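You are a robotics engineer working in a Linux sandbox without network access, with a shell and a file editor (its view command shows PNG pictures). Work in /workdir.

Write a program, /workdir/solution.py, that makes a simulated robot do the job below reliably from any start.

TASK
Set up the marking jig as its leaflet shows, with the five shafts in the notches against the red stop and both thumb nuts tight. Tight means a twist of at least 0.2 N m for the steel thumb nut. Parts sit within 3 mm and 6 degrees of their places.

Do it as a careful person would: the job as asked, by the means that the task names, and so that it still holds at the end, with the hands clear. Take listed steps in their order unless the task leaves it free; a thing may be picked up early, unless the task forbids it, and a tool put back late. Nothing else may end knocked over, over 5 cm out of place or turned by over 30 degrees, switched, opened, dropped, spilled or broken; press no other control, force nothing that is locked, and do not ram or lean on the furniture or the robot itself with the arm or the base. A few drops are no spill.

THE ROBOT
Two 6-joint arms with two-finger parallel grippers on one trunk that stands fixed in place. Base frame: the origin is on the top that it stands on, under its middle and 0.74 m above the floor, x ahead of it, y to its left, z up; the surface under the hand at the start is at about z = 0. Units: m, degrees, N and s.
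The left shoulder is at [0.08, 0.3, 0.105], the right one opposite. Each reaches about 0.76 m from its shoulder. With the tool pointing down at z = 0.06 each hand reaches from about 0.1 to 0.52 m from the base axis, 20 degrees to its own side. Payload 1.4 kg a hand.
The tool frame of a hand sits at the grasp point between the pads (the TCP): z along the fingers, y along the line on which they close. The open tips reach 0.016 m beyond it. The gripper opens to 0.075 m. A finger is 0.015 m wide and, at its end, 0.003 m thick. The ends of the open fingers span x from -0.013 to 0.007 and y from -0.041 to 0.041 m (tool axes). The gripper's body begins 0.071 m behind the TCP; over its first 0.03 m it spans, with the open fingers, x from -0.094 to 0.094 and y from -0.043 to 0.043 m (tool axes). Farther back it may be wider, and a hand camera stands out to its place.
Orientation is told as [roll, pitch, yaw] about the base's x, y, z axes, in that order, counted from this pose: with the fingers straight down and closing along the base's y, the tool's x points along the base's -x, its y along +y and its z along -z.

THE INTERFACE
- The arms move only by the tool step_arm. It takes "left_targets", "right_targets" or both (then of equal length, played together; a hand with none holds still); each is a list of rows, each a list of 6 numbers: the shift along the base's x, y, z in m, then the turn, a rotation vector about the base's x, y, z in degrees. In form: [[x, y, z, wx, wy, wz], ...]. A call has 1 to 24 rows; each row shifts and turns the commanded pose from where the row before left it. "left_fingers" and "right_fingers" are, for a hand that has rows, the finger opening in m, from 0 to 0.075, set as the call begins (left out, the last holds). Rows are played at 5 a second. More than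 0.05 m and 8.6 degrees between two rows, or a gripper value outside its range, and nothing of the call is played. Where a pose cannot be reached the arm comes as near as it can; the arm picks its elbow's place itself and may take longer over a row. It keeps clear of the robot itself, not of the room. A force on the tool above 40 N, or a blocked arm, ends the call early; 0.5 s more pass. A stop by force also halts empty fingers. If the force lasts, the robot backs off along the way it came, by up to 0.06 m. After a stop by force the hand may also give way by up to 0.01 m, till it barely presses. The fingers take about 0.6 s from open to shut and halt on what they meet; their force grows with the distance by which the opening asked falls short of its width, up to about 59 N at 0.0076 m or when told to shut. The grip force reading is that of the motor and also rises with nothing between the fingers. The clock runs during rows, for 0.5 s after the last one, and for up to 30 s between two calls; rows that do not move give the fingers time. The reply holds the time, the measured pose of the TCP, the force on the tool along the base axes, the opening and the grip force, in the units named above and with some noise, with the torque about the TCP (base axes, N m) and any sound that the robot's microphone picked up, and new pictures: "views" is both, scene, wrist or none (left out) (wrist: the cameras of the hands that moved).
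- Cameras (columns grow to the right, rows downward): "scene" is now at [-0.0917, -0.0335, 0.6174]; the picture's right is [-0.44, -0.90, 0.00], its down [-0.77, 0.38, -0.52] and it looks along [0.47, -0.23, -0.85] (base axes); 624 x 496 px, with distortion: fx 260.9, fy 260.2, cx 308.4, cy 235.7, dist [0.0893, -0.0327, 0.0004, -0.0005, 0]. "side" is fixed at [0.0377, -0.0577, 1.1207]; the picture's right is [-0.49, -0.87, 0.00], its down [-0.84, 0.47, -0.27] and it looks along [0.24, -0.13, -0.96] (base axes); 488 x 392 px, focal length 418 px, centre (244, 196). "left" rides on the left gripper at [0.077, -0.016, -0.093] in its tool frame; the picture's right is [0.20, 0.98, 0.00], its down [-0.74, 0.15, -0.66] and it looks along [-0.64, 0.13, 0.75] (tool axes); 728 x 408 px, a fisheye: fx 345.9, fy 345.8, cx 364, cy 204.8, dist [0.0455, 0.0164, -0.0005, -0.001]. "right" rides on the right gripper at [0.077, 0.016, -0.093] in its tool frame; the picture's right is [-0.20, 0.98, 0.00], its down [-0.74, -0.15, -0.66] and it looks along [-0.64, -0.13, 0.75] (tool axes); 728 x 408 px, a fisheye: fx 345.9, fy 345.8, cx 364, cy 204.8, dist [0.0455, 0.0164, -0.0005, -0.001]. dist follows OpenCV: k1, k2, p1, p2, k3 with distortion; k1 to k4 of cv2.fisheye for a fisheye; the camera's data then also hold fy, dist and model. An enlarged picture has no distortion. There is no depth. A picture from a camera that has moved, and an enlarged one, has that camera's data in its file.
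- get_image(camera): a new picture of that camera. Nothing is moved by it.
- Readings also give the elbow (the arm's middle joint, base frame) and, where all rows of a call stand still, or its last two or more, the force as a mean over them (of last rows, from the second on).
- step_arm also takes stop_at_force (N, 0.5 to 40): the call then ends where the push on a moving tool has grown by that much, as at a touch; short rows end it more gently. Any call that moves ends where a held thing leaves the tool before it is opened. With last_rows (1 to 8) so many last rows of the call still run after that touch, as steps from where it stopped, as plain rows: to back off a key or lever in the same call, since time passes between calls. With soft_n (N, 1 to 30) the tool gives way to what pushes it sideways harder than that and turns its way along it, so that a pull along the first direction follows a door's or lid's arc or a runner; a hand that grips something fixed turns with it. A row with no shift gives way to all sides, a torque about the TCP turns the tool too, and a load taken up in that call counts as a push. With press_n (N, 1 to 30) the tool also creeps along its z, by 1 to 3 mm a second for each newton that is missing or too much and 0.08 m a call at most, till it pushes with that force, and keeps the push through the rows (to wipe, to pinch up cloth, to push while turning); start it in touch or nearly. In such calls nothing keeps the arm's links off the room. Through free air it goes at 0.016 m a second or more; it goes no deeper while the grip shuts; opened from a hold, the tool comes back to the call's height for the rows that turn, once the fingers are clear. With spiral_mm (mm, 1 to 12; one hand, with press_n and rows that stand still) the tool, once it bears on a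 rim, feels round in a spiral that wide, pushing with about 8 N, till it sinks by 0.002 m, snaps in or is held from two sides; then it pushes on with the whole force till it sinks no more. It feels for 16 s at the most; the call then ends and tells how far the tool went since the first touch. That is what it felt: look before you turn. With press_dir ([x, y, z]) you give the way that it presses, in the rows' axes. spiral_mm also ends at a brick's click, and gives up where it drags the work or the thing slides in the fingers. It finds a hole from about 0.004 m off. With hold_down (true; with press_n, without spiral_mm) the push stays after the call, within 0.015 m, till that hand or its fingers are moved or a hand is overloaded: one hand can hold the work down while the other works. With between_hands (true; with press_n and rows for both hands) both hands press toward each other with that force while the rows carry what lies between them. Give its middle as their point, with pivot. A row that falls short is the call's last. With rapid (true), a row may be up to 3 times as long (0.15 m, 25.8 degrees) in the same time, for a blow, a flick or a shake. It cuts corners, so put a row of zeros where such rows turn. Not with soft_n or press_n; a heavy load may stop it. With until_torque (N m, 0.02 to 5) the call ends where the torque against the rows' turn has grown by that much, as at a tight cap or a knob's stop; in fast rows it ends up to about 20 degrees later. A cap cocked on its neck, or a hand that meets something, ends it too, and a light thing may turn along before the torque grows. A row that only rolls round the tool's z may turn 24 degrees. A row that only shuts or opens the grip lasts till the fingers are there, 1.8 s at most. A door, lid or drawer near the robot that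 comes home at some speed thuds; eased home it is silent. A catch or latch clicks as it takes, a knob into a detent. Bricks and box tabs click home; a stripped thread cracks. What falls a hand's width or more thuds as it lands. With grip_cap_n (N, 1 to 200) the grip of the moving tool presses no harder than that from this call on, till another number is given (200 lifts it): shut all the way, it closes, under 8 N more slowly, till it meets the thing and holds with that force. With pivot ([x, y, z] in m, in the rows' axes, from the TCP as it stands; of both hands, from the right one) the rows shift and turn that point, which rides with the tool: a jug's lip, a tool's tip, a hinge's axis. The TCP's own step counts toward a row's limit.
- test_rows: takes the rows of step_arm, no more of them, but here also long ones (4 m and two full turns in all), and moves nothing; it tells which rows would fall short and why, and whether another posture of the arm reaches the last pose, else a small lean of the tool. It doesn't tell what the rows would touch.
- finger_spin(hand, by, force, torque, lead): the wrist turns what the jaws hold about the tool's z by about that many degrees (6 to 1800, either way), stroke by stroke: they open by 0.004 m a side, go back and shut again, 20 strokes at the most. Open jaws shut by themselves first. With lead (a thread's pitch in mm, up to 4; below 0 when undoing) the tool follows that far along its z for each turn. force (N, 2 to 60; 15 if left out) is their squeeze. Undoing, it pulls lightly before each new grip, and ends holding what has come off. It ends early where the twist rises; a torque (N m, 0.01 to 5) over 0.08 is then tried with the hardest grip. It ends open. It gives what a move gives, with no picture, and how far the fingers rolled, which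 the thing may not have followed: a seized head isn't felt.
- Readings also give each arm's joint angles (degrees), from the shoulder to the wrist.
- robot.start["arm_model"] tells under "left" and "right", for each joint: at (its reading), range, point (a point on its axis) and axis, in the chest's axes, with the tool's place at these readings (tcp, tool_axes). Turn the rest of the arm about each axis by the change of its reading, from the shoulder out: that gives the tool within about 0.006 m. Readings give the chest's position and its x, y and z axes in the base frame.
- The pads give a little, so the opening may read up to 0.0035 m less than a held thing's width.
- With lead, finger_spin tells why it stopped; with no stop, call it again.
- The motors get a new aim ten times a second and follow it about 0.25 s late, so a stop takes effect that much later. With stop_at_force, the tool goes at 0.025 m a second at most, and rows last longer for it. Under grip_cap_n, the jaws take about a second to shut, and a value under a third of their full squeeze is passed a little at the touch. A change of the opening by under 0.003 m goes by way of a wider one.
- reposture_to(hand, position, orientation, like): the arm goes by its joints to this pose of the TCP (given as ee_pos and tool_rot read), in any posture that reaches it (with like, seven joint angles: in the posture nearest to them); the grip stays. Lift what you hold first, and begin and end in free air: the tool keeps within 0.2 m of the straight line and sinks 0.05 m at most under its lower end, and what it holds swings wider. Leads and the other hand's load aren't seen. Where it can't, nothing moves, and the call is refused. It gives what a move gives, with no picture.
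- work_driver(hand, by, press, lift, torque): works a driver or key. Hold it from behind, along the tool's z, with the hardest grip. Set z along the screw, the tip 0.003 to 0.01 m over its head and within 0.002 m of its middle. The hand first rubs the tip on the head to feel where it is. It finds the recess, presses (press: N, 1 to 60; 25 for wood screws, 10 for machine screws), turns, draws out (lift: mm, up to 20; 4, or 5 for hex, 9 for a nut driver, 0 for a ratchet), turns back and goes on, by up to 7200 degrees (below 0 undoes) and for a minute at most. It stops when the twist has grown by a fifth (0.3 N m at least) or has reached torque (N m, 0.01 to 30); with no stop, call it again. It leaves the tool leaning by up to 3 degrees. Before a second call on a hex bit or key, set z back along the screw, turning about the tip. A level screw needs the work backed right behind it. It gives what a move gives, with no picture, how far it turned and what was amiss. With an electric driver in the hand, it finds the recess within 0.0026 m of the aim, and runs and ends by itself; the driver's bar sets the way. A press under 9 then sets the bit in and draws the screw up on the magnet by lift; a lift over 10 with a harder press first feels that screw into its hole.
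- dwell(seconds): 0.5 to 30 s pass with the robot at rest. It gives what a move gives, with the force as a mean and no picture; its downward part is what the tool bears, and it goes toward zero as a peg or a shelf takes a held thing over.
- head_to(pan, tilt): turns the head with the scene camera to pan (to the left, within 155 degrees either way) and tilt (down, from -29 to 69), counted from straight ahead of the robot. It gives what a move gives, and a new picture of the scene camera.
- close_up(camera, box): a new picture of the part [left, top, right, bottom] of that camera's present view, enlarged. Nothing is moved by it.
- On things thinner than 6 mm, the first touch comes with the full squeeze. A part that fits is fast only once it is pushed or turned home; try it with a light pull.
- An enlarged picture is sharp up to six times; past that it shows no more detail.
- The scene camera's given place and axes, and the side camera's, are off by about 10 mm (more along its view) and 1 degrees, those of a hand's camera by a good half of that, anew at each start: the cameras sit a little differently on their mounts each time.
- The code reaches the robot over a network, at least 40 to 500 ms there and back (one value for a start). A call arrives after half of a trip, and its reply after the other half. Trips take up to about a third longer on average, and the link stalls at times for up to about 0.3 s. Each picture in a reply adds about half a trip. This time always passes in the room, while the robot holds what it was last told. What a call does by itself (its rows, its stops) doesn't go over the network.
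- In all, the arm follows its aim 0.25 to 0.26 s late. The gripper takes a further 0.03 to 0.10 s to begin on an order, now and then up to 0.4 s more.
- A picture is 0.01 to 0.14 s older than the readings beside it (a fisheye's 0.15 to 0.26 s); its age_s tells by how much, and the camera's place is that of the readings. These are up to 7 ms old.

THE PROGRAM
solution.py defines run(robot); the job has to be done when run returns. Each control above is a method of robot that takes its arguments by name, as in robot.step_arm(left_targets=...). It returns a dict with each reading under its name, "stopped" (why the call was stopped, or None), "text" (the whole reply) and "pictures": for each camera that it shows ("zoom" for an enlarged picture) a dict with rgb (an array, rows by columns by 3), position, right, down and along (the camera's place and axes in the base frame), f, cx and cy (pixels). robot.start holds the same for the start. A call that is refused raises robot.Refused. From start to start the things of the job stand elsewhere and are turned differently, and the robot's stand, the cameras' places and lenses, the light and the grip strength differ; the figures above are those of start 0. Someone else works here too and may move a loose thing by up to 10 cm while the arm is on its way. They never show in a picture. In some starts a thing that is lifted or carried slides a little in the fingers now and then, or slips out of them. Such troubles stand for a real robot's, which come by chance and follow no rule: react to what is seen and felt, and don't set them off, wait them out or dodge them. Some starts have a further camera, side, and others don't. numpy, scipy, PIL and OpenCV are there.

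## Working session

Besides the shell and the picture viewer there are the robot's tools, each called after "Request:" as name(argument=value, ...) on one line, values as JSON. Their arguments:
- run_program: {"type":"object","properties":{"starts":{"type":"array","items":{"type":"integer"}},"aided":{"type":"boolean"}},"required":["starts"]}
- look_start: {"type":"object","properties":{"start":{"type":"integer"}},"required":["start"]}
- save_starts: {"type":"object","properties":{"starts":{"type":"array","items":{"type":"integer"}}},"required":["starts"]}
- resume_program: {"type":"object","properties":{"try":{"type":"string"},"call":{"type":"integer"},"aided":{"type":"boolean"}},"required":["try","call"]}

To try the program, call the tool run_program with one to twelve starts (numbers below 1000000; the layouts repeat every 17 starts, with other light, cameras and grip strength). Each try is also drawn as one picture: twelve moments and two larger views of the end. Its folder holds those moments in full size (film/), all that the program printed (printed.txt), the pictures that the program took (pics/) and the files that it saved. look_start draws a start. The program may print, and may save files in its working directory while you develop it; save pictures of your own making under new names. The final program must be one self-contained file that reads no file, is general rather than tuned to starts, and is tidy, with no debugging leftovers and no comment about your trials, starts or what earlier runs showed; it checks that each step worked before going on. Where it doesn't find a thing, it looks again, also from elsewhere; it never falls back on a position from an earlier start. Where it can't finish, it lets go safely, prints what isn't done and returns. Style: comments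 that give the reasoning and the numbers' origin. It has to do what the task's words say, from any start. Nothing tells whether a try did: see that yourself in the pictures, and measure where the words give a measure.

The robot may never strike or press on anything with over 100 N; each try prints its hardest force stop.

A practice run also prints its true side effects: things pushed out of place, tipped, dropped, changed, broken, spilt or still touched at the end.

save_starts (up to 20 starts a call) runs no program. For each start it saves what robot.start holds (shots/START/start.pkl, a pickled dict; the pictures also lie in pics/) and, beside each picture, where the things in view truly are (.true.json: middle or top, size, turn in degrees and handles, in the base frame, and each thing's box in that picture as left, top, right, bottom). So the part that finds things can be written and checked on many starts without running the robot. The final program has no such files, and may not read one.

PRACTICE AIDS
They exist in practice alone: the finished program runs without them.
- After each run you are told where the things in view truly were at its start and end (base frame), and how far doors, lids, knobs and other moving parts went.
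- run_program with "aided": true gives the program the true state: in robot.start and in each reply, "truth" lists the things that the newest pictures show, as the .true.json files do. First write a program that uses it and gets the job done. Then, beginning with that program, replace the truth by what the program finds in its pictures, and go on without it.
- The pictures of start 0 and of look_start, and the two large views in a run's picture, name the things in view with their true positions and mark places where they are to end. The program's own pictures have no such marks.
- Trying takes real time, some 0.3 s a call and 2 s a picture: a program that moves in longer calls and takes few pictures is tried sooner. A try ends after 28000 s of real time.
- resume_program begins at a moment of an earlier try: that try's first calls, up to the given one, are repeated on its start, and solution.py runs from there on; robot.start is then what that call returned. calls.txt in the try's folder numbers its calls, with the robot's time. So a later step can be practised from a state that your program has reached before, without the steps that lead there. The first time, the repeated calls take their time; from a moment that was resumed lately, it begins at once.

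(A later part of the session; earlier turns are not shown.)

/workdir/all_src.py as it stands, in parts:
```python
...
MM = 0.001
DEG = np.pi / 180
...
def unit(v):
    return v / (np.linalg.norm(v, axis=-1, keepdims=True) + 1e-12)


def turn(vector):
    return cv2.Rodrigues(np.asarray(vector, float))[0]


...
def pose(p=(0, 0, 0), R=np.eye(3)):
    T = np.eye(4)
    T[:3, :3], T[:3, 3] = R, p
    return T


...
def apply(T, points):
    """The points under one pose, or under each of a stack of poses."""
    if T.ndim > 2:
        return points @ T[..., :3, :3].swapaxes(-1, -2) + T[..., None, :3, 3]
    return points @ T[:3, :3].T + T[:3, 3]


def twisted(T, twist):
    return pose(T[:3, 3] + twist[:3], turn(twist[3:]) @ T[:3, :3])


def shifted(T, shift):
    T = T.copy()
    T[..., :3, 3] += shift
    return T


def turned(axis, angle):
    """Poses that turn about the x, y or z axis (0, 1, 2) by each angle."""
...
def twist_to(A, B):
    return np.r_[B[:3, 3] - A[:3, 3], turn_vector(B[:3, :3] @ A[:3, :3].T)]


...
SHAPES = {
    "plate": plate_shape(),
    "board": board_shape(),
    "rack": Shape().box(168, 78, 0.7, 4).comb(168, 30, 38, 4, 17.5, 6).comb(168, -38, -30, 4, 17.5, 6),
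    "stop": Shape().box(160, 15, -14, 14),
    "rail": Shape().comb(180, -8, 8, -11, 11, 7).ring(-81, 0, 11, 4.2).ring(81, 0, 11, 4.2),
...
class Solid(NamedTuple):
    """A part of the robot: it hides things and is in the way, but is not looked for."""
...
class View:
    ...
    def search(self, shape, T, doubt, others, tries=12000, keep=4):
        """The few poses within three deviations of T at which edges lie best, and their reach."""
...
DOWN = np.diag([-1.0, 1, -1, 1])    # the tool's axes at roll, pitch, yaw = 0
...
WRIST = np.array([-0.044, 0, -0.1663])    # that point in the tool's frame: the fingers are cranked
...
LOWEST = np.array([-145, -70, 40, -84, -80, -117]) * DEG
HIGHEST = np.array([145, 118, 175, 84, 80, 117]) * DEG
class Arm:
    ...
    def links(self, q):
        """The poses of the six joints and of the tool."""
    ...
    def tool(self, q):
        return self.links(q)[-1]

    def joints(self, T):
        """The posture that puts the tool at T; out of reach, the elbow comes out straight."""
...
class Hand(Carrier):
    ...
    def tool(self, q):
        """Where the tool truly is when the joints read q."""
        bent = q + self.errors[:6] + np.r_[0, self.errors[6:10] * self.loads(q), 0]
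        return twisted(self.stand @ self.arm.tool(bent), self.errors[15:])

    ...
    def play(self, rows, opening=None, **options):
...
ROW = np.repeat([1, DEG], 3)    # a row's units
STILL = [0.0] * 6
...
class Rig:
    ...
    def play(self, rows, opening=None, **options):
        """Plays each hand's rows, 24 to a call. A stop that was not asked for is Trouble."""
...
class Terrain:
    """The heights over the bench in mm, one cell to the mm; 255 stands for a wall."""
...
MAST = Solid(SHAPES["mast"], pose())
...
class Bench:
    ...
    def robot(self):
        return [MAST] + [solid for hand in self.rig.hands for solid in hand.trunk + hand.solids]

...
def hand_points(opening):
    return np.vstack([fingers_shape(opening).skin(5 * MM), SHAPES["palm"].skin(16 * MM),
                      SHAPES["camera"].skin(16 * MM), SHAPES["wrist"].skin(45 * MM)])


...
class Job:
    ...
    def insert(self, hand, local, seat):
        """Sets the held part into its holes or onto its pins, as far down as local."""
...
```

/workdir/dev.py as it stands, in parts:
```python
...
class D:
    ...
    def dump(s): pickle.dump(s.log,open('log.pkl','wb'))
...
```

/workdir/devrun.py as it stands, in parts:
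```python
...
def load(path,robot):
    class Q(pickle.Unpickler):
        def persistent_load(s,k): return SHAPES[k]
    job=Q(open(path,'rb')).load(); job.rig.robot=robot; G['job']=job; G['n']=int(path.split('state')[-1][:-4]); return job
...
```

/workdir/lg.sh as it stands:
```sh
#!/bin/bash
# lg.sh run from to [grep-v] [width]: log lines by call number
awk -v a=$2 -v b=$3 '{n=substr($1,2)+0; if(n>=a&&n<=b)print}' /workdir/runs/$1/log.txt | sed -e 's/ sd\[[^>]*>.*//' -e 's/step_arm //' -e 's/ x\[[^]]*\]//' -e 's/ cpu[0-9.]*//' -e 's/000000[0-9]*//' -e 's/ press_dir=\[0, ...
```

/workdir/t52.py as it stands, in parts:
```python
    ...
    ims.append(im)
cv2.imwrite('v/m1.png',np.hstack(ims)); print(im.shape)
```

Request:
resume_program(try="024_start76", call=487, aided=true)

```text
start 76: the program ran to its end; ended at 883 s after 5 calls; force stops 0; side effects: jig nut is still touched; picture: runs/025_start76/film.png
truly, at the start (base frame, m): jig plate middle [0.25, -0.298, 0.033], turned 175.0 degrees; locating dowel middle [0.377, -0.047, 0.021], turned -79.0 degrees; brass sleeve middle [0.393, 0.035, 0.016], turned -128.0 degrees; notched rail middle [0.399, -0.673, 0.011], turned 19.0 degrees; locating dowel middle [0.432, -0.037, 0.021], turned -79.0 degrees; brass sleeve middle [0.217, 0.031, 0.016], turned 120.0 degrees; notched rail middle [0.108, -0.542, 0.011], turned 117.0 degrees; red stop middle [0.305, -0.556, 0.014], turned 18.0 degrees; clamp bar middle [0.46, -0.436, 0.006], turned -83.0 degrees; steel shaft middle [0.211, -0.041, 0.02], turned -107.0 degrees; steel shaft middle [0.201, -0.072, 0.02], turned -107.0 degrees; steel shaft middle [0.192, -0.102, 0.02], turned -107.0 degrees; steel shaft middle [0.182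, -0.133, 0.02], turned -107.0 degrees; steel shaft middle [0.173, -0.164, 0.02], turned -107.0 degrees; steel thumb nut middle [0.441, -0.162, 0.024], turned 81.0 degrees; steel thumb nut middle [0.468, -0.243, 0.01], turned -155.0 degrees
truly, at the end (base frame, m): jig plate middle [0.25, -0.298, 0.033], turned 175.0 degrees; brass sleeve middle [0.147, -0.284, 0.032], turned -60.0 degrees; notched rail middle [0.252, -0.269, 0.027], turned 175.0 degrees; locating dowel middle [0.2, -0.347, 0.022], turned -76.0 degrees; brass sleeve middle [0.354, -0.302, 0.032], turned 168.0 degrees; notched rail middle [0.248, -0.317, 0.027], turned 175.0 degrees; red stop middle [0.245, -0.352, 0.03], turned -5.0 degrees; clamp bar middle [0.25, -0.292, 0.051], turned -5.0 degrees; steel shaft middle [0.186, -0.288, 0.039], turned -5.0 degrees; steel shaft middle [0.218, -0.291, 0.039], turned -5.0 degrees; steel shaft middle [0.25, -0.294, 0.039], turned -5.0 degrees; steel shaft middle [0.282, -0.297, 0.039], turned -5.0 degrees; steel shaft middle [0.314, -0.3, 0.039], turned -5.0 degrees; steel thumb nut middle [0.145, -0.288, 0.125], turned 38.0 degrees; steel thumb nut middle [0.354, -0.302, 0.067], turned 133.0 degrees; shaft cradle middle [0.192, -0.1, 0.009], turned -107.0 degrees
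1 is at the shoulder); short by 0.064 m and 69.0 degrees; no clear posture reaches the last pose from here; it does with the tool turned by [-21.0, 21.0, 0.0] degrees about the base axes)', 'truth': [{'name': 'jig plate', 'centre': [0.25, -0.298, 0.033], 'size': [0.244, 0.134, 0.066], 'yaw': 175.0, 'tilt': 0, 'foot_top_z': [0.0, 0.066]}, {'name': 'locating dowel', 'centre': [0.29, -0.355, 0.022], 'size': [0.008, 0.008, 0.034], 'yaw': -151.0, 'tilt': 0, 'foot_top_z': [0.005, 0.039]}, {'name': 'brass sleeve', 'centre': [0.147, -0.284, 0.032], 'size': [0.018, 0.018, 0.031], 'yaw': -60.0, 'tilt': 0, 'foot_top_z': [0.016, 0.047]}, {'name': 'notched rail', 'centre': [0.252, -0.269, 0.027], 'size': [0.18, 0.016, 0.022], 'yaw': 175.0, 'tilt': 0, 'foot_top_z': [0.016, 0.038]}, {'name': 'locating dowel', 'centre': [0.2, -0.347, 0.022], 'size': [0.008, 0.008, 0.034], 'yaw': -76.0, 'tilt': 0, 'foot_top_z': [0.005, 0.039]}, {'name': 'brass sleeve', 'centre': [0.354, -0.302, 0.032], 'size': [0.018, 0.018, 0.031], 'yaw': 168.0, 'tilt': 0, 'foot_top_z': [0.016, 0.047]}, {'name': 'notched rail', 'centre': [0.248, -0.317, 0.027], 'size': [0.18, 0.016, 0.022], 'yaw': 175.0, 'tilt': 0, 'foot_top_z': [0.016, 0.038]}, {'name': 'red stop', 'centre': [0.245, -0.352, 0.03], 'size': [0.16, 0.015, 0.028], 'yaw': -5.0, 'tilt': 0, 'foot_top_z': [0.016, 0.044]}, {'name': 'clamp bar', 'centre': [0.25, -0.292, 0.051], 'size': [0.232, 0.02, 0.012], 'yaw': -5.0, 'tilt': 0, 'foot_top_z': [0.045, 0.057]}, {'name': 'steel shaft', 'centre': [0.186, -0.288, 0.039], 'size': [0.012, 0.1, 0.012], 'yaw': -5.0, 'tilt': 7, 'foot_top_z': [0.033, 0.046]}, {'name': 'steel shaft', 'centre': [0.218, -0.291, 0.039], 'size': [0.012, 0.1, 0.012], 'yaw': -5.0, 'tilt': 7, 'foot_top_z': [0.033, 0.046]}, {'name': 'steel shaft',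 'centre': [0.25, -0.294, 0.039], 'size': [0.012, 0.1, 0.012], 'yaw': -5.0, 'tilt': 7, 'foot_top_z': [0.033, 0.046]}, {'name': 'steel shaft', 'centre': [0.282, -0.297, 0.039], 'size': [0.012, 0.1, 0.012], 'yaw': -5.0, 'tilt': 7, 'foot_top_z': [0.033, 0.046]}, {'name': 'steel shaft', 'centre': [0.314, -0.3, 0.039], 'size': [0.012, 0.1, 0.012], 'yaw': -5.0, 'tilt': 7, 'foot_top_z': [0.033, 0.046]}, {'name': 'steel thumb nut', 'centre': [0.145, -0.288, 0.125], 'size': [0.026, 0.026, 0.019], 'yaw': 38.0, 'tilt': 2, 'foot_top_z': [0.115, 0.135]}, {'name': 'steel thumb nut', 'centre': [0.354, -0.302, 0.067], 'size': [0.026, 0.026, 0.019], 'yaw': 133.0, 'tilt': 0, 'foot_top_z': [0.057, 0.076]}]}
```

```bash
cd /workdir && sed -e "s/'truth':.*//" runs/025_start76/printed.txt | cut -c1-1500
```

```text
[0.1439, -0.2872, 0.1357] [1.4, 1.3, 17.8] [10.3, -30.5, 0.0, 124.6, 87.4, 88.8, -7.5]
18 {'stopped': None, 'text': 'right hand would fall short: row 1, 2, 3, 4, 5, 6 (row 1: joint 4 at its end (1 is at the shoulder); short by 0.064 m and 2.0 degrees; no clear posture reaches the last pose from here; it does with the tool turned by [-27.0, 14.0, 0.0] degrees about the base axes)', 'right hand would fall short': 'row 1, 2, 3, 4, 5, 6 (row 1: joint 4 at its end (1 is at the shoulder); short by 0.064 m and 2.0 degrees; no clear posture reaches the last pose from here; it does with the tool turned by [-27.0, 14.0, 0.0] degrees about the base axes)', 
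0 {'stopped': None, 'text': 'right hand would fall short: row 1, 2, 5, 6 (row 1: joint 4 at its end (1 is at the shoulder); short by 0.064 m and 18.0 degrees; no clear posture reaches the last pose from here; it does with the tool turned by [-15.0, 0.0, 0.0] degrees about the base axes)', 'right hand would fall short': 'row 1, 2, 5, 6 (row 1: joint 4 at its end (1 is at the shoulder); short by 0.064 m and 18.0 degrees; no clear posture reaches the last pose from here; it does with the tool turned by [-15.0, 0.0, 0.0] degrees about the base axes)', 
60 {'stopped': None, 'text': 'right hand would fall short: row 1, 2, 5, 6 (row 1: joint 4 at its end (1 is at the shoulder); short by 0.064 m and 41.0 degrees; no clear posture reaches the last pose from here; it does with the tool turned by [-4.0, 15.0, 0.0] degrees about the base axes)', 'right hand would fall short': 'row 1, 2, 5, 6 (row 1: joint 4 at its end (1 is at the shoulder); short by 0.064 m and 41.0 degrees; no clear posture reaches the last pose from here; it does with the tool turned by [-4.0, 15.0, 0.0] degrees about the base axes)', 
90 {'stopped': None, 'text': 'right hand would fall short: row 1, 2, 5, 6 (row 1: joint 4 at its end (1 is at the shoulder); short by 0.064 m and 69.0 degrees; no clear posture reaches the last pose from here; it does with the tool turned by [-21.0, 21.0, 0.0] degrees about the base axes)', 'right hand would fall short': 'row 1, 2, 5, 6 (row 1: joint 4 at its end (1 is at the shoulder); short by 0.064 m and 69.0 degrees; no clear posture reaches the last pose from here; it does with the tool turned by [-21.0, 21.0, 0.0] degrees about the base axes)', 
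```

```bash
cd /workdir && cat > solution.py <<'E'
import sys; sys.path.insert(0,'/workdir')
from lib import *
import pickle,time
def run(robot):
    rig=Rig(robot); hand=rig.hands[1]; arm=hand.arm
    rig.play({hand:hand.rows([arm.joints(pose((.36,-.3,.14))@DOWN)])+[STILL]},0.036)
    T0=arm.tool(hand.q); rng=np.random.default_rng(1); out=[]; t0=time.time()
    terrain=Terrain([Solid(SHAPES['sweep'],pose(arm.base)),MAST]); pts=hand_points(36)
    while len(out)<1500 and time.time()-t0<500:
        r,b,z=rng.uniform(.07,.17),rng.uniform(-60,60)*DEG,rng.uniform(.02,.12)
        lean,d=rng.uniform(0,40)*DEG*rng.uniform()**.5,rng.uniform(0,2*np.pi)
        T=pose(arm.base+[r*np.cos(b),r*np.sin(b),z],turn(lean*np.array([np.cos(d),np.sin(d),0])))@turned(2,rng.uniform(-np.pi,np.pi))@DOWN
        q=arm.joints(T)
        if np.minimum(q-LOWEST,HIGHEST-q).min()<0: continue
        room=terrain.room(apply(T,pts),0).min()
        if room<-.012: continue
        out_=unit((apply(T,WRIST)-arm.base)*[1,1,0])
        Ts=[T0,shifted(T,.12*out_+[0,0,0.0]),T]
        rows=[(twist_to(a,b)/ROW).tolist() for a,b in itertools.pairwise(Ts)]
        try: t=robot.test_rows(right_targets=rows)['text']
        except robot.Refused as e: t='REF '+str(e)
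        out.append((T,q,room,t))
    pickle.dump(out,open('probe.pkl','wb')); print(len(out))
E
```

```text
(no output)
```

Request:
run_program(starts=[76], aided=true)

```text
start 76: the program ran to its end; ended at 194 s after 1501 calls; force stops 0; side effects: none; picture: runs/026_start76/film.png
truly, at the start (base frame, m): jig plate middle [0.25, -0.298, 0.033], turned 175.0 degrees; locating dowel middle [0.377, -0.047, 0.021], turned -79.0 degrees; brass sleeve middle [0.393, 0.035, 0.016], turned -128.0 degrees; notched rail middle [0.399, -0.673, 0.011], turned 19.0 degrees; locating dowel middle [0.432, -0.037, 0.021], turned -79.0 degrees; brass sleeve middle [0.217, 0.031, 0.016], turned 120.0 degrees; notched rail middle [0.108, -0.542, 0.011], turned 117.0 degrees; red stop middle [0.305, -0.556, 0.014], turned 18.0 degrees; clamp bar middle [0.46, -0.436, 0.006], turned -83.0 degrees; steel shaft middle [0.211, -0.041, 0.02], turned -107.0 degrees; steel shaft middle [0.201, -0.072, 0.02], turned -107.0 degrees; steel shaft middle [0.192, -0.102, 0.02], turned -107.0 degrees; steel shaft middle [0.182, -0.133, 0.02], turned -107.0 degrees; steel shaft middle [0.173, -0.164, 0.02], turned -107.0 degrees; steel thumb nut middle [0.441, -0.162, 0.024], turned 81.0 degrees; steel thumb nut middle [0.468, -0.243, 0.01], turned -155.0 degrees
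truly, at the end (base frame, m): jig plate middle [0.25, -0.298, 0.033], turned 175.0 degrees; locating dowel middle [0.377, -0.047, 0.021], turned -79.0 degrees; brass sleeve middle [0.393, 0.035, 0.016], turned -128.0 degrees; notched rail middle [0.399, -0.673, 0.011], turned 19.0 degrees; locating dowel middle [0.432, -0.037, 0.021], turned -79.0 degrees; brass sleeve middle [0.217, 0.031, 0.016], turned 120.0 degrees; notched rail middle [0.108, -0.542, 0.011], turned 117.0 degrees; red stop middle [0.305, -0.556, 0.014], turned 18.0 degrees; clamp bar middle [0.46, -0.436, 0.006], turned -83.0 degrees; steel shaft middle [0.211, -0.041, 0.02], turned -107.0 degrees; steel shaft middle [0.201, -0.072, 0.02], turned -107.0 degrees; steel shaft middle [0.192, -0.102, 0.02], turned -107.0 degrees; steel shaft middle [0.182, -0.133, 0.02], turned -107.0 degrees; steel shaft middle [0.173, -0.164, 0.02], turned -107.0 degrees; steel thumb nut middle [0.441, -0.162, 0.024], turned 81.0 degrees; steel thumb nut middle [0.468, -0.243, 0.01], turned -155.0 degrees
1500
```

```bash
cd /workdir && cat > t60.py <<'E'
from lib import *
import pickle,re
D=pickle.load(open('runs/026_start76/probe.pkl','rb'))
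C=collections.Counter(re.sub(r'-?[0-9]+\.[0-9]+','#',t)[:200] for _,_,_,t in D)
for k,v in C.most_common(20): print(v,k)
E
python3 t60.py
```

```text
1384 every row is in reach
89 right hand would fall short: row 2 (row 2: the arm would meet the robot's body; short by # m and # degrees; no clear posture reaches the last pose from here; it does with the tool turned by [#, #, #] 
16 right hand would fall short: row 1 (row 1: joint 4 at its end (1 is at the shoulder); short by # m and # degrees; another posture of the arm reaches the last pose)
5 right hand would fall short: row 2 (row 2: the arm would meet the robot's body; short by # m and # degrees; no clear posture reaches the last pose from here)
5 right hand would fall short: row 1, 2 (row 1: joint 6 at its end (1 is at the shoulder); short by # m and # degrees; another posture of the arm reaches the last pose)
1 right hand would fall short: row 1, 2 (row 1: joint 6 at its end (1 is at the shoulder); short by # m and # degrees; no clear posture reaches the last pose from here; it does with the tool turned by [
```

```bash
cd /workdir && cat > t60.py <<'E'
from lib import *
import pickle,re
D=pickle.load(open('runs/026_start76/probe.pkl','rb'))
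arm=Arm(-1)
bad=np.array([("robot's body" in t) or ('no clear posture' in t) for *_,t in D])
T=np.array([d[0] for d in D]); q=np.array([d[1] for d in D]); room=np.array([d[2] for d in D])
print('bad',bad.sum(),'with room>2mm',(bad&(room>.002)).sum(),'good with room<0',(~bad&(room<0)).sum())
terrain=Terrain([Solid(SHAPES['sweep'],pose(arm.base)),MAST]); pts=hand_points(36)
for m in (0,2,6,12):
    r=terrain.room(apply(T,pts),m).min(1); print(m,'bad undetected',(bad&(r>.0009)).sum(),'good rejected',(~bad&(r<.0009)).sum())
r=terrain.room(apply(T,pts),2).min(1)
for i in np.flatnonzero(bad&(r>.0009)):
    s=re.search(r'short by ([0-9.]+) m and ([0-9.]+)',D[i][3])
    print(np.round((T[i,:3,3]-arm.base)*1e3), np.round(q[i]/DEG), round(r[i]*1e3), s.groups())
E
python3 t60.py
```

```text
bad 95 with room>2mm 45 good with room<0 100
0 bad undetected 47 good rejected 114
2 bad undetected 43 good rejected 155
6 bad undetected 35 good rejected 256
12 bad undetected 20 good rejected 404
[82. 50. 90.] [ 42. -28. 134.  77.  -1.  18.] 24 ('0.008', '0.0')
[83. 32. 77.] [ 10. -27. 137.  75.   4.  -6.] 10 ('0.006', '0.0')
[ 81.  11. 114.] [ 10. -34. 131.  83.   1.   6.] 46 ('0.017', '0.0')
[ 83. -39.  75.] [-18. -18. 134.  76.  -2.   7.] 14 ('0.017', '0.0')
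[ 74. -49.  86.] [-25. -29. 136.  77.  -2.   9.] 19 ('0.025', '0.0')
[ 62. -69.  64.] [-34. -22. 138.  73.  -1.  27.] 2 ('0.009', '0.0')
[ 95. -66.  77.] [-31. -30. 137.  69.  -1.   7.] 2 ('0.032', '0.0')
[101. 123.  29.] [ 75. -42. 156.  53.  -7.  94.] 5 ('0.021', '0.0')
[ 77. -31. 114.] [-41. -39. 133.  82.  12.  11.] 26 ('0.027', '0.0')
[100.  24.  69.] [ 22. -25. 137.  71.   1.  22.] 4 ('0.021', '0.0')
[ 82.  -1. 103.] [ -1. -29. 132.  81.   2.   7.] 37 ('0.021', '0.0')
[54. 78. 67.] [ 39.  -9. 134.  76.   5. -15.] 6 ('0.006', '0.0')
[90. 22. 69.] [ 13. -30. 139.  71.   0.  -0.] 2 ('0.046', '0.0')
[ 93. -67.  80.] [-34. -25. 134.  71.  -0.   4.] 13 ('0.016', '0.0')
[61. 86. 78.] [ 60. -31. 137.  71.  -6.  -8.] 1 ('0.022', '0.0')
[ 94. -16.  88.] [ -5. -33. 136.  75.   1.  14.] 16 ('0.026', '0.0')
[ 85. -44.  99.] [-30. -35. 134.  77.   6.  19.] 20 ('0.008', '0.0')
[ 53. -81.  93.] [-52. -31. 134.  76.  -0.  11.] 24 ('0.015', '0.0')
[92.  1. 84.] [ -9. -33. 137.  76.  12.  29.] 2 ('0.025', '0.0')
[115.   6.  92.] [ -9. -31. 134.  72.  11.   8.] 6 ('0.019', '0.0')
[ 84. -34.  94.] [-41. -35. 136.  77.  13.  12.] 8 ('0.036', '0.0')
[83. 16. 99.] [  2. -34. 134.  79.   3.  -4.] 29 ('0.009', '0.0')
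[ 89. -22.  98.] [-19. -34. 134.  77.   4.   4.] 24 ('0.024', '0.0')
[ 99. -54.  74.] [-25. -25. 136.  70.  -1.   6.] 7 ('0.023', '0.0')
[ 52. -71. 116.] [-85. -38. 133.  83.  21.  18.] 16 ('0.027', '0.0')
[99. 37. 97.] [ 40. -32. 134.  75.  -9.  12.] 21 ('0.011', '0.0')
[ 79. 133.  21.] [ 75. -27. 149.  60.  -0. 112.] 4 ('0.155', '80.0')
[ 84. -60.  99.] [-56. -28. 133.  77.  14.   6.] 20 ('0.011', '0.0')
[ 70. -43. 112.] [-32. -30. 130.  83.   2.   7.] 46 ('0.012', '0.0')
[73. 74. 79.] [ 45. -30. 137.  72.   5.  17.] 5 ('0.029', '0.0')
[85.  6. 94.] [-11. -36. 136.  78.  10.   8.] 13 ('0.038', '0.0')
[107. -22.  63.] [-12. -17. 135.  70.   4.  15.] 2 ('0.014', '0.0')
[122. -60.  85.] [-17. -25. 133.  68.  -7.   2.] 5 ('0.005', '0.0')
[ 81. -56.  69.] [-39. -24. 137.  72.   6.  12.] 2 ('0.03', '0.0')
[84. 24. 96.] [ 11. -28. 133.  79.   2.  -1.] 29 ('0.016', '0.0')
[79. 47. 79.] [ 42. -32. 138.  74.  -0.  22.] 5 ('0.029', '0.0')
[ 78. -60.  96.] [-51. -34. 135.  76.  12.  16.] 9 ('0.025', '0.0')
[ 80. -70.  56.] [-34.  -8. 134.  71.  -3.   5.] 4 ('0.008', '0.0')
[79. 57. 81.] [ 51. -23. 135.  75. -12. -12.] 8 ('0.006', '0.0')
[93. 14. 74.] [  7. -32. 139.  72.  -1.  -9.] 4 ('0.024', '0.0')
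[ 71. -40. 108.] [-34. -33. 132.  82.   1.  -3.] 41 ('0.004', '0.0')
[ 82. -38. 108.] [-48. -35. 133.  81.  17.  18.] 16 ('0.022', '0.0')
[87. 68. 68.] [ 32. -21. 136.  70.   3.  -5.] 3 ('0.006', '0.0')
```

```bash
cd /workdir && cat > t61.py <<'E'
from lib import *
import pickle,re
from scipy.optimize import differential_evolution
D=pickle.load(open('runs/026_start76/probe.pkl','rb'))
D=[d for d in D if 'row 1, 2' not in d[3]]
arm=Arm(-1)
bad=np.array([("robot's body" in t) for *_,t in D])
T=np.array([d[0] for d in D]); q=np.array([d[1] for d in D])
L=arm.links(q)
inv=np.linalg.inv
terrain=Terrain([Solid(SHAPES['sweep'],pose(arm.base)),MAST]); pts=hand_points(36)
r=terrain.room(apply(T,pts),2).min(1)
cam=np.array([77,16,-93])*MM
up=apply(inv(L[1])@T,cam[None])[:,0]*1e3   # camera in upper arm frame
tu=apply(inv(L[0])@T,cam[None])[:,0]*1e3
S=480; im=np.full((S,3*S,3),255,np.uint8)
for i in np.argsort(bad):
    c=(0,0,255) if bad[i] and r[i]>.0009 else (255,0,255) if bad[i] else (0,170,0) if r[i]>.0009 else (200,200,0)
    if abs(up[i,1])<45: cv2.circle(im,(int(40+up[i,0]*2.5),int(S-60-up[i,2]*2.5)),2,c,-1)
    if 30<up[i,2]<140: cv2.circle(im,(int(S+40+up[i,0]*2.5),int(S/2-up[i,1]*2.5)),2,c,-1)
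    cv2.circle(im,(int(2*S+100+tu[i,0]*2.5),int(S-(tu[i,2]-80)*2.5)),2,c,-1)
for k in range(0,200,20):
    cv2.putText(im,str(k),(int(40+k*2.5),S-5),0,.35,(0,0,0)); cv2.putText(im,str(k),(0,int(S-60-k*2.5)),0,.35,(0,0,0)); cv2.putText(im,str(k),(int(S+40+k*2.5),S-5),0,.35,(0,0,0))
cv2.imwrite('v/m1.png',im)
E
python3 t61.py
```

```text
(no output)
```

View /workdir/v/m1.png

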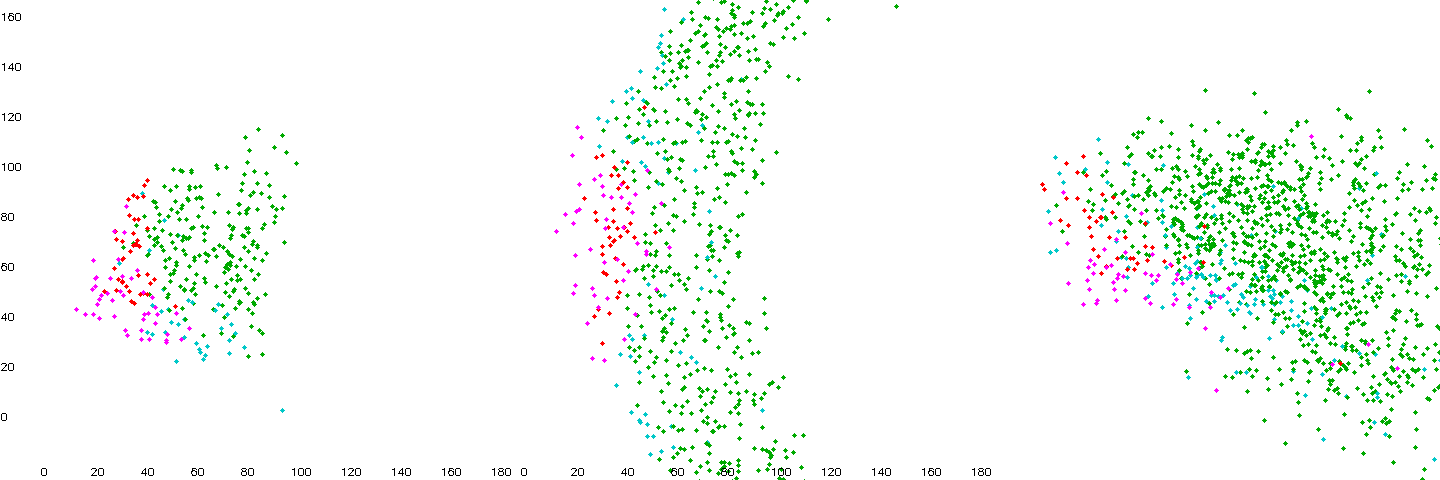

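```bash
cd /workdir && cat >> t61.py <<'E'
m=r>.0009
for p in ([77,16,-93],[77,0,-93],[90,0,-93],[90,0,-110],[90,10,-100],[77,0,-120],[96,0,-120]):
    u=apply(inv(L[1])@T,np.array([p])*MM)[:,0]*1e3
    for ky in (1,0.7,0.5):
        d=np.hypot(np.maximum(u[:,0],0),ky*u[:,1])
        s=np.sort(d[m&bad])[::-1]
        print(p,ky,np.round(s[:6]),'good rejected at 3rd',(m&~bad&(d<s[2])).sum(),'at 3rd+3',(m&~bad&(d<s[2]+3)).sum())
E
python3 t61.py
```

```text
[77, 16, -93] 1 [154.  73.  54.  53.  53.  48.] good rejected at 3rd 19 at 3rd+3 32
[77, 16, -93] 0.7 [123.  62.  54.  48.  46.  45.] good rejected at 3rd 30 at 3rd+3 50
[77, 16, -93] 0.5 [105.  56.  54.  46.  46.  44.] good rejected at 3rd 44 at 3rd+3 60
[77, 0, -93] 1 [161.  68.  60.  59.  58.  57.] good rejected at 3rd 43 at 3rd+3 58
[77, 0, -93] 0.7 [132.  56.  55.  52.  51.  51.] good rejected at 3rd 32 at 3rd+3 48
[77, 0, -93] 0.5 [116.  56.  49.  48.  48.  48.] good rejected at 3rd 17 at 3rd+3 26
[90, 0, -93] 1 [173.  68.  58.  56.  54.  54.] good rejected at 3rd 77 at 3rd+3 88
[90, 0, -93] 0.7 [140.  52.  46.  45.  44.  44.] good rejected at 3rd 32 at 3rd+3 51
[90, 0, -93] 0.5 [121.  44.  42.  40.  39.  39.] good rejected at 3rd 31 at 3rd+3 44
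[90, 0, -110] 1 [176.  72.  62.  62.  61.  59.] good rejected at 3rd 69 at 3rd+3 86
[90, 0, -110] 0.7 [145.  57.  52.  51.  51.  50.] good rejected at 3rd 30 at 3rd+3 45
[90, 0, -110] 0.5 [127.  49.  49.  47.  47.  46.] good rejected at 3rd 25 at 3rd+3 43
[90, 10, -100] 1 [170.  64.  60.  50.  48.  48.] good rejected at 3rd 71 at 3rd+3 85
[90, 10, -100] 0.7 [136.  54.  47.  45.  41.  41.] good rejected at 3rd 29 at 3rd+3 40
[90, 10, -100] 0.5 [117.  48.  45.  39.  38.  38.] good rejected at 3rd 32 at 3rd+3 45
[77, 0, -120] 1 [167.  77.  70.  69.  69.  68.] good rejected at 3rd 40 at 3rd+3 56
[77, 0, -120] 0.7 [141.  66.  65.  64.  63.  62.] good rejected at 3rd 27 at 3rd+3 42
[77, 0, -120] 0.5 [127.  65.  61.  60.  60.  60.] good rejected at 3rd 21 at 3rd+3 26
[96, 0, -120] 1 [183.  74.  66.  64.  63.  61.] good rejected at 3rd 93 at 3rd+3 104
[96, 0, -120] 0.7 [151.  59.  53.  53.  52.  51.] good rejected at 3rd 40 at 3rd+3 58
[96, 0, -120] 0.5 [133.  50.  47.  47.  47.  46.] good rejected at 3rd 24 at 3rd+3 38
```

```bash
cd /workdir && cat > t62.py <<'E'
from lib import *
arm=Arm(-1)
CAM=np.array([.077,0,-.093,1])
def gap(q):
    _, upper, *_, tool = arm.links(q)
    return np.linalg.norm(np.cross((tool @ CAM - upper[..., 3])[..., :3], upper[..., :3, 2]), axis=-1)
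def P(p,e): return pose(np.array(p)*MM,Rotation.from_euler('xyz',e,degrees=True).as_matrix())@DOWN
for n,p,e,row in [(488,[144.4,-286.4,124.9],[1.4,1.4,17.7],[2.1,3.1,-35.5,0.7,-0.8,-0.3]),(703,[169.1,-254.6,129.4],[-6.3,18.1,64.7],[-22.4,-25.5,-16.3,-10.6,9.2,0.1]),(705,[161.5,-264.0,119.7],[-4.7,23.1,65.5],None),(725,[144.8,-284.9,106.8],[0.3,9.2,38.2],[-0.3,0.4,-18.1,-0.1,0,-0.3]),(170,[144.5,-282.3,83.0],[0.3,1.2,-3.3],None),(697,[152.7,-286.1,88.3],[-1.8,7.4,-41.8],None)]:
    T=P(p,e); q=arm.joints(T); print(n,np.round(q/DEG),round(gap(q)*1e3))
    if row:
        T=twisted(T,np.array(row)*[MM,MM,MM,DEG,DEG,DEG]); q=arm.joints(T); print('   goal',np.round(q/DEG),round(gap(q)*1e3))
E
python3 t62.py; ./lg.sh 024_start76 545 640 'orient\|see [a-z]* s' 170 | head -70
```

```text
488 [ 10. -31. 127.  85.   1.   7.] 53
   goal [ 11. -31. 135.  77.   2.   7.] 36
703 [ 46. -13. 121.  88. -12.  18.] 90
   goal [ 46.  -8. 128.  89. -12.  18.] 76
705 [ 46. -11. 124.  88. -12.  18.] 84
725 [ 22. -24. 130.  83.  -2.  16.] 60
   goal [ 22. -24. 134.  79.  -2.  15.] 53
170 [  6. -32. 137.  76.   0.  -9.] 37
697 [-10. -26. 135.  79.   2. -32.] 84
[545] identify 0.90(0.81)@53 0.90(0.81)@53 0.74(0.65)@45 0.74(0.65)@45 0.53(0.53)@76 0.51(0.51)@43 0.43(0.43)@116
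[545] see nut* s0.85 n88 z1.7 off[-0.2 -1.7 0.7 -0.0 0.7 -0.2]
[545] START_NUT
[545] look tool[226.4 42.2 42.6] held[-2.0 -0.2 10.8] z[0.25 0.00 -0.97] nut@plate[37.5 -340.8 36.1] z[0.795 0.040 0.605] TRUE[39.9 -340.8 36.0] tilt53
[546] .  r15[-75.1 -325.0 80.4 -3.6 49.4 6.4] ->[164.6 -278.5 127.5][-0.7 9.7 7.5] F[0 1 0] M[-0.04 0.00 -0.03] w24.7 
[547] see nut* s0.77 n89 z0.4 off[-0.1 -0.0 0.0 -0.2 0.4 0.0]
[547] look tool[159.7 -281.3 126.0] held[-1.9 -0.2 10.8] z[0.24 0.00 -0.97] nut@plate[83.3 -12.1 115.2] z[0.099 0.026 0.995] TRUE[84.3 -11.7 116.0] tilt7
[548] .  r5[-18.6 -4.9 -37.7 -1.1 6.0 0.4] ->[146.7 -283.4 94.9][-0.9 15.2 7.8] F[6 1 4] M[-0.35 1.45 0.00] w24.7 
[549] see nut* s0.77 n90 z0.5 off[-0.1 -0.0 0.1 0.1 0.2 -0.2]
[549] look tool[141.4 -286.8 92.5] held[-1.8 -0.2 10.8] z[0.24 0.00 -0.97] nut@plate[102.1 -4.7 81.9] z[0.004 0.003 1.000] TRUE[102.8 -5.1 83.0] tilt2
[550] .  r2[-0.9 0.7 -4.6 -0.2 0.1 0.2] ->[146.6 -283.4 94.7][-0.9 15.4 7.9] F[5 -0 4] M[-0.18 1.27 -0.01] w24.7 
[551] .  r2[-0.2 0.3 -4.2 -0.2 -0.1 0.1] ->[146.6 -283.4 94.7][-0.9 15.4 7.9] F[5 1 5] M[-0.17 1.31 0.01] w24.7 
[552] .  r2[-0.4 0.4 -3.9 -0.1 -0.1 0.1] ->[146.6 -283.4 94.6][-0.9 15.4 7.9] F[5 0 4] M[-0.21 1.31 -0.02] w24.7 
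[553] .  r2[-0.4 0.5 -3.8 -0.1 -0.1 0.1] ->[146.6 -283.4 94.6][-0.9 15.4 7.9] F[5 0 5] M[-0.19 1.29 -0.05] w24.7 
[554] .  r2[-0.4 0.6 -3.8 -0.0 -0.1 0.1] ->[146.6 -283.4 94.6][-0.9 15.4 7.9] F[4 1 5] M[-0.22 1.31 -0.02] w24.7 
[555] .  r2[-0.4 0.6 -3.8 -0.0 -0.1 0.1] ->[146.6 -283.4 94.6][-0.9 15.4 7.9] F[5 -0 5] M[-0.22 1.33 0.00] w24.6 
[556] .  r2[-0.4 0.6 -3.8 -0.0 -0.1 0.1] ->[146.6 -283.4 94.6][-0.9 15.4 7.9] F[5 -0 5] M[-0.18 1.30 -0.06] w24.6 
[557] .  r2[0.3 0.0 -6.2 0.0 -0.2 0.0] ->[146.6 -283.4 94.6][-0.9 15.4 7.9] F[5 1 5] M[-0.18 1.28 0.00] w24.6 
[558] . press_n=3 r4 ->[146.6 -283.4 94.6][-0.9 15.4 7.9] F[5 0 5] M[-0.19 1.30 0.00] w24.6 
[559] . press_n=3 r5[2.9 0.8 1.2 -0.2 -0.7 -30.2] ->[147.9 -283.0 86.3][-1.2 14.8 -22.2] F[2 -1 3] M[-0.03 -0.03 0.04] w24.6 
[560] .  r5[0.3 0.1 21.4 -0.0 -0.1 0.0] ->[147.6 -282.4 104.2][-1.2 14.8 -22.4] F[1 -0 -1] M[0.00 -0.02 -0.02] w24.6 
[561] .  r2[-0.1 0.1 8.0 -0.0 -0.0 -0.0] ->[147.5 -282.2 112.5][-1.2 14.7 -22.3] F[0 1 -2] M[0.03 0.02 0.04] w24.6 
[562] .  r5[-2.1 -1.2 -0.4 0.5 0.4 30.3] ->[144.9 -282.4 112.5][-0.2 14.8 7.7] F[-0 -1 -2] M[0.03 0.03 -0.01] w24.6 
[563] see nut* s0.78 n92 z1.1 off[-0.0 -0.0 0.1 -0.3 1.3 -0.2]
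[563] look tool[139.9 -285.7 110.0] held[-1.7 -0.3 10.7] z[0.21 0.00 -0.98] nut@plate[103.7 -5.9 99.7] z[-0.016 0.009 1.000] TRUE[104.9 -5.9 100.0] tilt0
[564] .  r3[-0.6 -0.9 -23.2 -0.6 -1.1 0.8] ->[145.7 -282.8 97.3][-0.8 14.1 8.4] F[5 -0 4] M[-0.04 0.98 -0.01] w24.6 
[565] see nut* s0.71 n92 z0.3 off[-0.1 -0.0 -0.0 -0.1 0.3 -0.1]
[565] look tool[140.3 -285.8 95.2] held[-1.6 -0.3 10.7] z[0.21 0.00 -0.98] nut@plate[103.2 -5.6 84.7] z[-0.008 0.002 1.000] TRUE[103.9 -6.0 86.0] tilt1
[566] .  r2[-0.2 -0.3 -7.1 -0.1 -0.6 0.1] ->[145.5 -282.7 97.4][-0.7 14.2 8.4] F[3 0 4] M[-0.16 0.84 -0.03] w24.6 
[567] .  r2[0.5 -0.5 -7.0 -0.2 -0.4 0.1] ->[145.5 -282.7 97.4][-0.7 14.2 8.4] F[3 0 2] M[-0.08 0.80 -0.04] w24.6 
[568] .  r2[0.4 -0.4 -6.9 -0.2 -0.4 0.1] ->[145.5 -282.7 97.4][-0.7 14.2 8.4] F[4 1 2] M[-0.11 0.78 -0.02] w24.6 
[569] .  r2[0.4 -0.4 -6.9 -0.2 -0.4 0.1] ->[145.5 -282.7 97.4][-0.7 14.2 8.4] F[3 0 3] M[-0.08 0.81 -0.04] w24.6 
[570] .  r2[0.4 -0.4 -6.9 -0.2 -0.4 0.1] ->[145.5 -282.7 97.4][-0.7 14.2 8.4] F[4 0 3] M[-0.11 0.77 0.01] w24.6 
[571] .  r2[0.4 -0.4 -6.9 -0.2 -0.4 0.1] ->[145.5 -282.7 97.4][-0.7 14.2 8.4] F[4 0 3] M[-0.08 0.74 -0.03] w24.6 
[572] .  r2[0.4 -0.4 -6.9 -0.2 -0.4 0.1] ->[145.5 -282.7 97.4][-0.7 14.2 8.4] F[2 0 2] M[-0.12 0.76 -0.01] w24.6 
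[573] .  r2[0.1 0.0 -7.0 -0.1 0.5 0.0] ->[145.5 -282.7 97.4][-0.7 14.2 8.4] F[3 0 2] M[-0.13 0.77 -0.04] w24.6 
[574] . press_n=3 r4 ->[145.5 -282.7 97.4][-0.7 14.2 8.4] F[3 -0 3] M[-0.11 0.77 -0.04] w24.6 
[575] . press_n=3 r5[3.5 1.2 1.2 -0.2 -0.8 -30.2] ->[149.0 -284.0 89.0][-1.5 13.2 -21.2] F[1 0 1] M[0.00 0.06 0.01] w24.6 
[576] .  r5[0.3 0.1 21.4 -0.0 -0.1 0.0] ->[149.1 -283.9 107.0][-1.5 13.2 -21.3] F[0 0 -1] M[-0.01 -0.03 0.04] w24.6 
[577] .  r2[-0.1 0.0 7.9 0.0 0.1 0.0] ->[149.3 -284.0 116.2][-1.5 13.1 -21.5] F[-0 0 -3] M[0.03 -0.11 -0.05] w24.6 
[578] .  r5[-1.3 -0.5 -0.7 0.5 0.4 30.2] ->[146.8 -283.2 116.1][-0.7 13.6 8.2] F[1 0 -1] M[0.00 0.00 -0.05] w24.6 
[579] see nut* s0.80 n94 z0.4 off[-0.0 -0.0 0.1 -0.1 0.4 -0.2]
[579] look tool[141.7 -286.3 113.7] held[-1.6 -0.3 10.6] z[0.20 0.00 -0.98] nut@plate[101.6 -5.2 103.4] z[-0.006 0.005 1.000] TRUE[102.8 -5.1 104.0] tilt1
[580] .  r4[-2.8 0.2 -26.9 -0.4 -0.2 0.4] ->[146.1 -282.6 97.9][-0.8 13.4 8.8] F[5 2 2] M[-0.12 0.81 -0.03] w24.6 
[581] see nut* s0.71 n94 z0.2 off[-0.1 -0.0 0.0 0.0 0.0 -0.1]
[581] look tool[140.6 -285.4 95.8] held[-1.5 -0.3 10.6] z[0.20 0.00 -0.98] nut@plate[102.7 -6.0 85.5] z[-0.004 0.003 1.000] TRUE[103.9 -6.0 86.0] tilt1
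[582] .  r2[-0.8 -0.4 -8.0 -0.1 -0.4 -0.1] ->[146.1 -282.6 98.0][-0.8 13.4 8.8] F[4 1 3] M[-0.17 0.88 -0.07] w24.6 
[583] .  r2[-0.5 -0.3 -7.9 -0.1 -0.2 -0.1] ->[146.1 -282.6 98.0][-0.8 13.4 8.8] F[4 1 3] M[-0.14 0.87 -0.05] w24.6 
[584] .  r2[-0.6 -0.3 -7.8 -0.1 -0.2 -0.1] ->[146.1 -282.6 98.0][-0.8 13.4 8.8] F[4 1 3] M[-0.15 0.90 -0.05] w24.6 
[585] .  r2[-0.6 -0.3 -7.8 -0.1 -0.2 -0.1] ->[146.1 -282.6 98.0][-0.8 13.4 8.8] F[4 1 4] M[-0.14 0.91 -0.04] w24.6 
[586] .  r2[-0.6 -0.3 -7.8 -0.1 -0.2 -0.1] ->[146.1 -282.6 98.0][-0.8 13.4 8.8] F[4 0 3] M[-0.10 0.90 -0.03] w24.6 
[587] .  r2[-0.6 -0.3 -7.8 -0.1 -0.2 -0.1] ->[146.1 -282.6 98.0][-0.8 13.4 8.8] F[5 1 3] M[-0.15 0.87 -0.03] w24.6 
[588] .  r2[-0.6 -0.3 -7.8 -0.1 -0.2 -0.1] ->[146.1 -282.6 98.0][-0.8 13.4 8.8] F[4 1 3] M[-0.16 0.92 -0.04] w24.6 
[589] .  r2[0.1 0.0 -6.8 -0.1 0.4 0.0] ->[146.1 -282.6 98.0][-0.8 13.4 8.8] F[4 0 2] M[-0.15 0.92 -0.06] w24.6 
[590] . press_n=3 spiral_mm=3 r4 ->[153.5 -280.6 88.0][-1.0 12.7 8.9] F[0 0 -1] M[0.00 0.03 -0.02] w24.6 STOPPED stopped in row 4 (right hand): it sank and bears again, o
[591] . press_n=3 r5[1.3 -3.2 -0.1 -0.4 -0.0 -30.2] ->[157.6 -284.4 79.3][-1.6 11.8 -20.9] F[0 0 3] M[-0.01 -0.04 0.03] w24.6 
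[592] .  r5[0.3 0.1 21.3 -0.0 0.0 0.0] ->[156.4 -284.2 96.5][-1.8 12.3 -21.1] F[-0 -0 -1] M[-0.03 -0.02 0.02] w24.6 
[593] .  r2[-0.1 0.0 7.8 0.0 0.2 0.0] ->[155.4 -284.4 103.4][-1.9 12.5 -21.2] F[-0 -0 -2] M[0.03 0.02 0.00] w24.6 
[594] .  r5[-2.4 2.6 -1.1 0.4 0.4 30.2] ->[152.8 -279.8 103.6][-0.9 12.9 8.4] F[-0 -0 -2] M[0.04 0.02 -0.01] w24.6 
[595] see nut* s0.77 n96 z0.4 off[-0.1 -0.0 0.1 -0.0 0.4 -0.1]
[595] look tool[147.5 -282.8 101.4] held[-1.4 -0.3 10.5] z[0.19 -0.00 -0.98] nut@plate[96.1 -9.1 91.2] z[-0.000 0.003 1.000] TRUE[97.2 -9.6 92.0] tilt2
[596] .  r3[-8.1 -3.6 -14.0 -0.2 -0.1 0.4] ->[148.1 -282.4 95.1][-1.3 12.9 8.9] F[5 3 5] M[-0.22 1.09 -0.12] w24.6 
[597] see nut* s0.70 n96 z0.1 off[-0.0 -0.0 0.0 0.0 0.0 -0.0]
[597] look tool[142.6 -284.9 92.9] held[-1.4 -0.3 10.5] z[0.19 -0.00 -0.98] nut@plate[100.9 -6.6 82.8] z[-0.000 -0.004 1.000] TRUE[102.0 -7.1 83.0] tilt2
[598] .  r2[-2.6 -0.7 -5.3 0.3 -0.1 -0.2] ->[147.9 -282.1 95.3][-1.2 13.0 9.0] F[3 1 2] M[-0.17 0.73 -0.05] w24.6 
[599] .  r2[-1.8 -1.0 -5.5 0.1 0.0 -0.3] ->[147.9 -282.1 95.3][-1.2 13.0 9.0] F[3 1 2] M[-0.17 0.72 -0.05] w24.6 
[600] .  r2[-2.0 -1.1 -5.4 0.0 0.1 -0.3] ->[147.9 -282.1 95.3][-1.2 13.0 9.0] F[4 0 2] M[-0.18 0.67 -0.06] w24.6 
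[601] .  r2[-2.0 -1.1 -5.4 0.0 0.1 -0.3] ->[147.9 -282.1 95.3][-1.2 13.0 9.0] F[3 2 2] M[-0.17 0.69 -0.10] w24.6 
[602] .  r2[-2.0 -1.1 -5.4 0.0 0.1 -0.3] ->[147.9 -282.1 95.3][-1.2 13.0 8.9] F[5 0 2] M[-0.12 0.64 -0.04] w24.6 
[603] .  r2[-2.0 -1.1 -5.4 0.0 0.1 -0.2] ->[147.9 -282.1 95.3][-1.2 13.0 8.9] F[4 2 2] M[-0.15 0.60 -0.03] w24.6 
```

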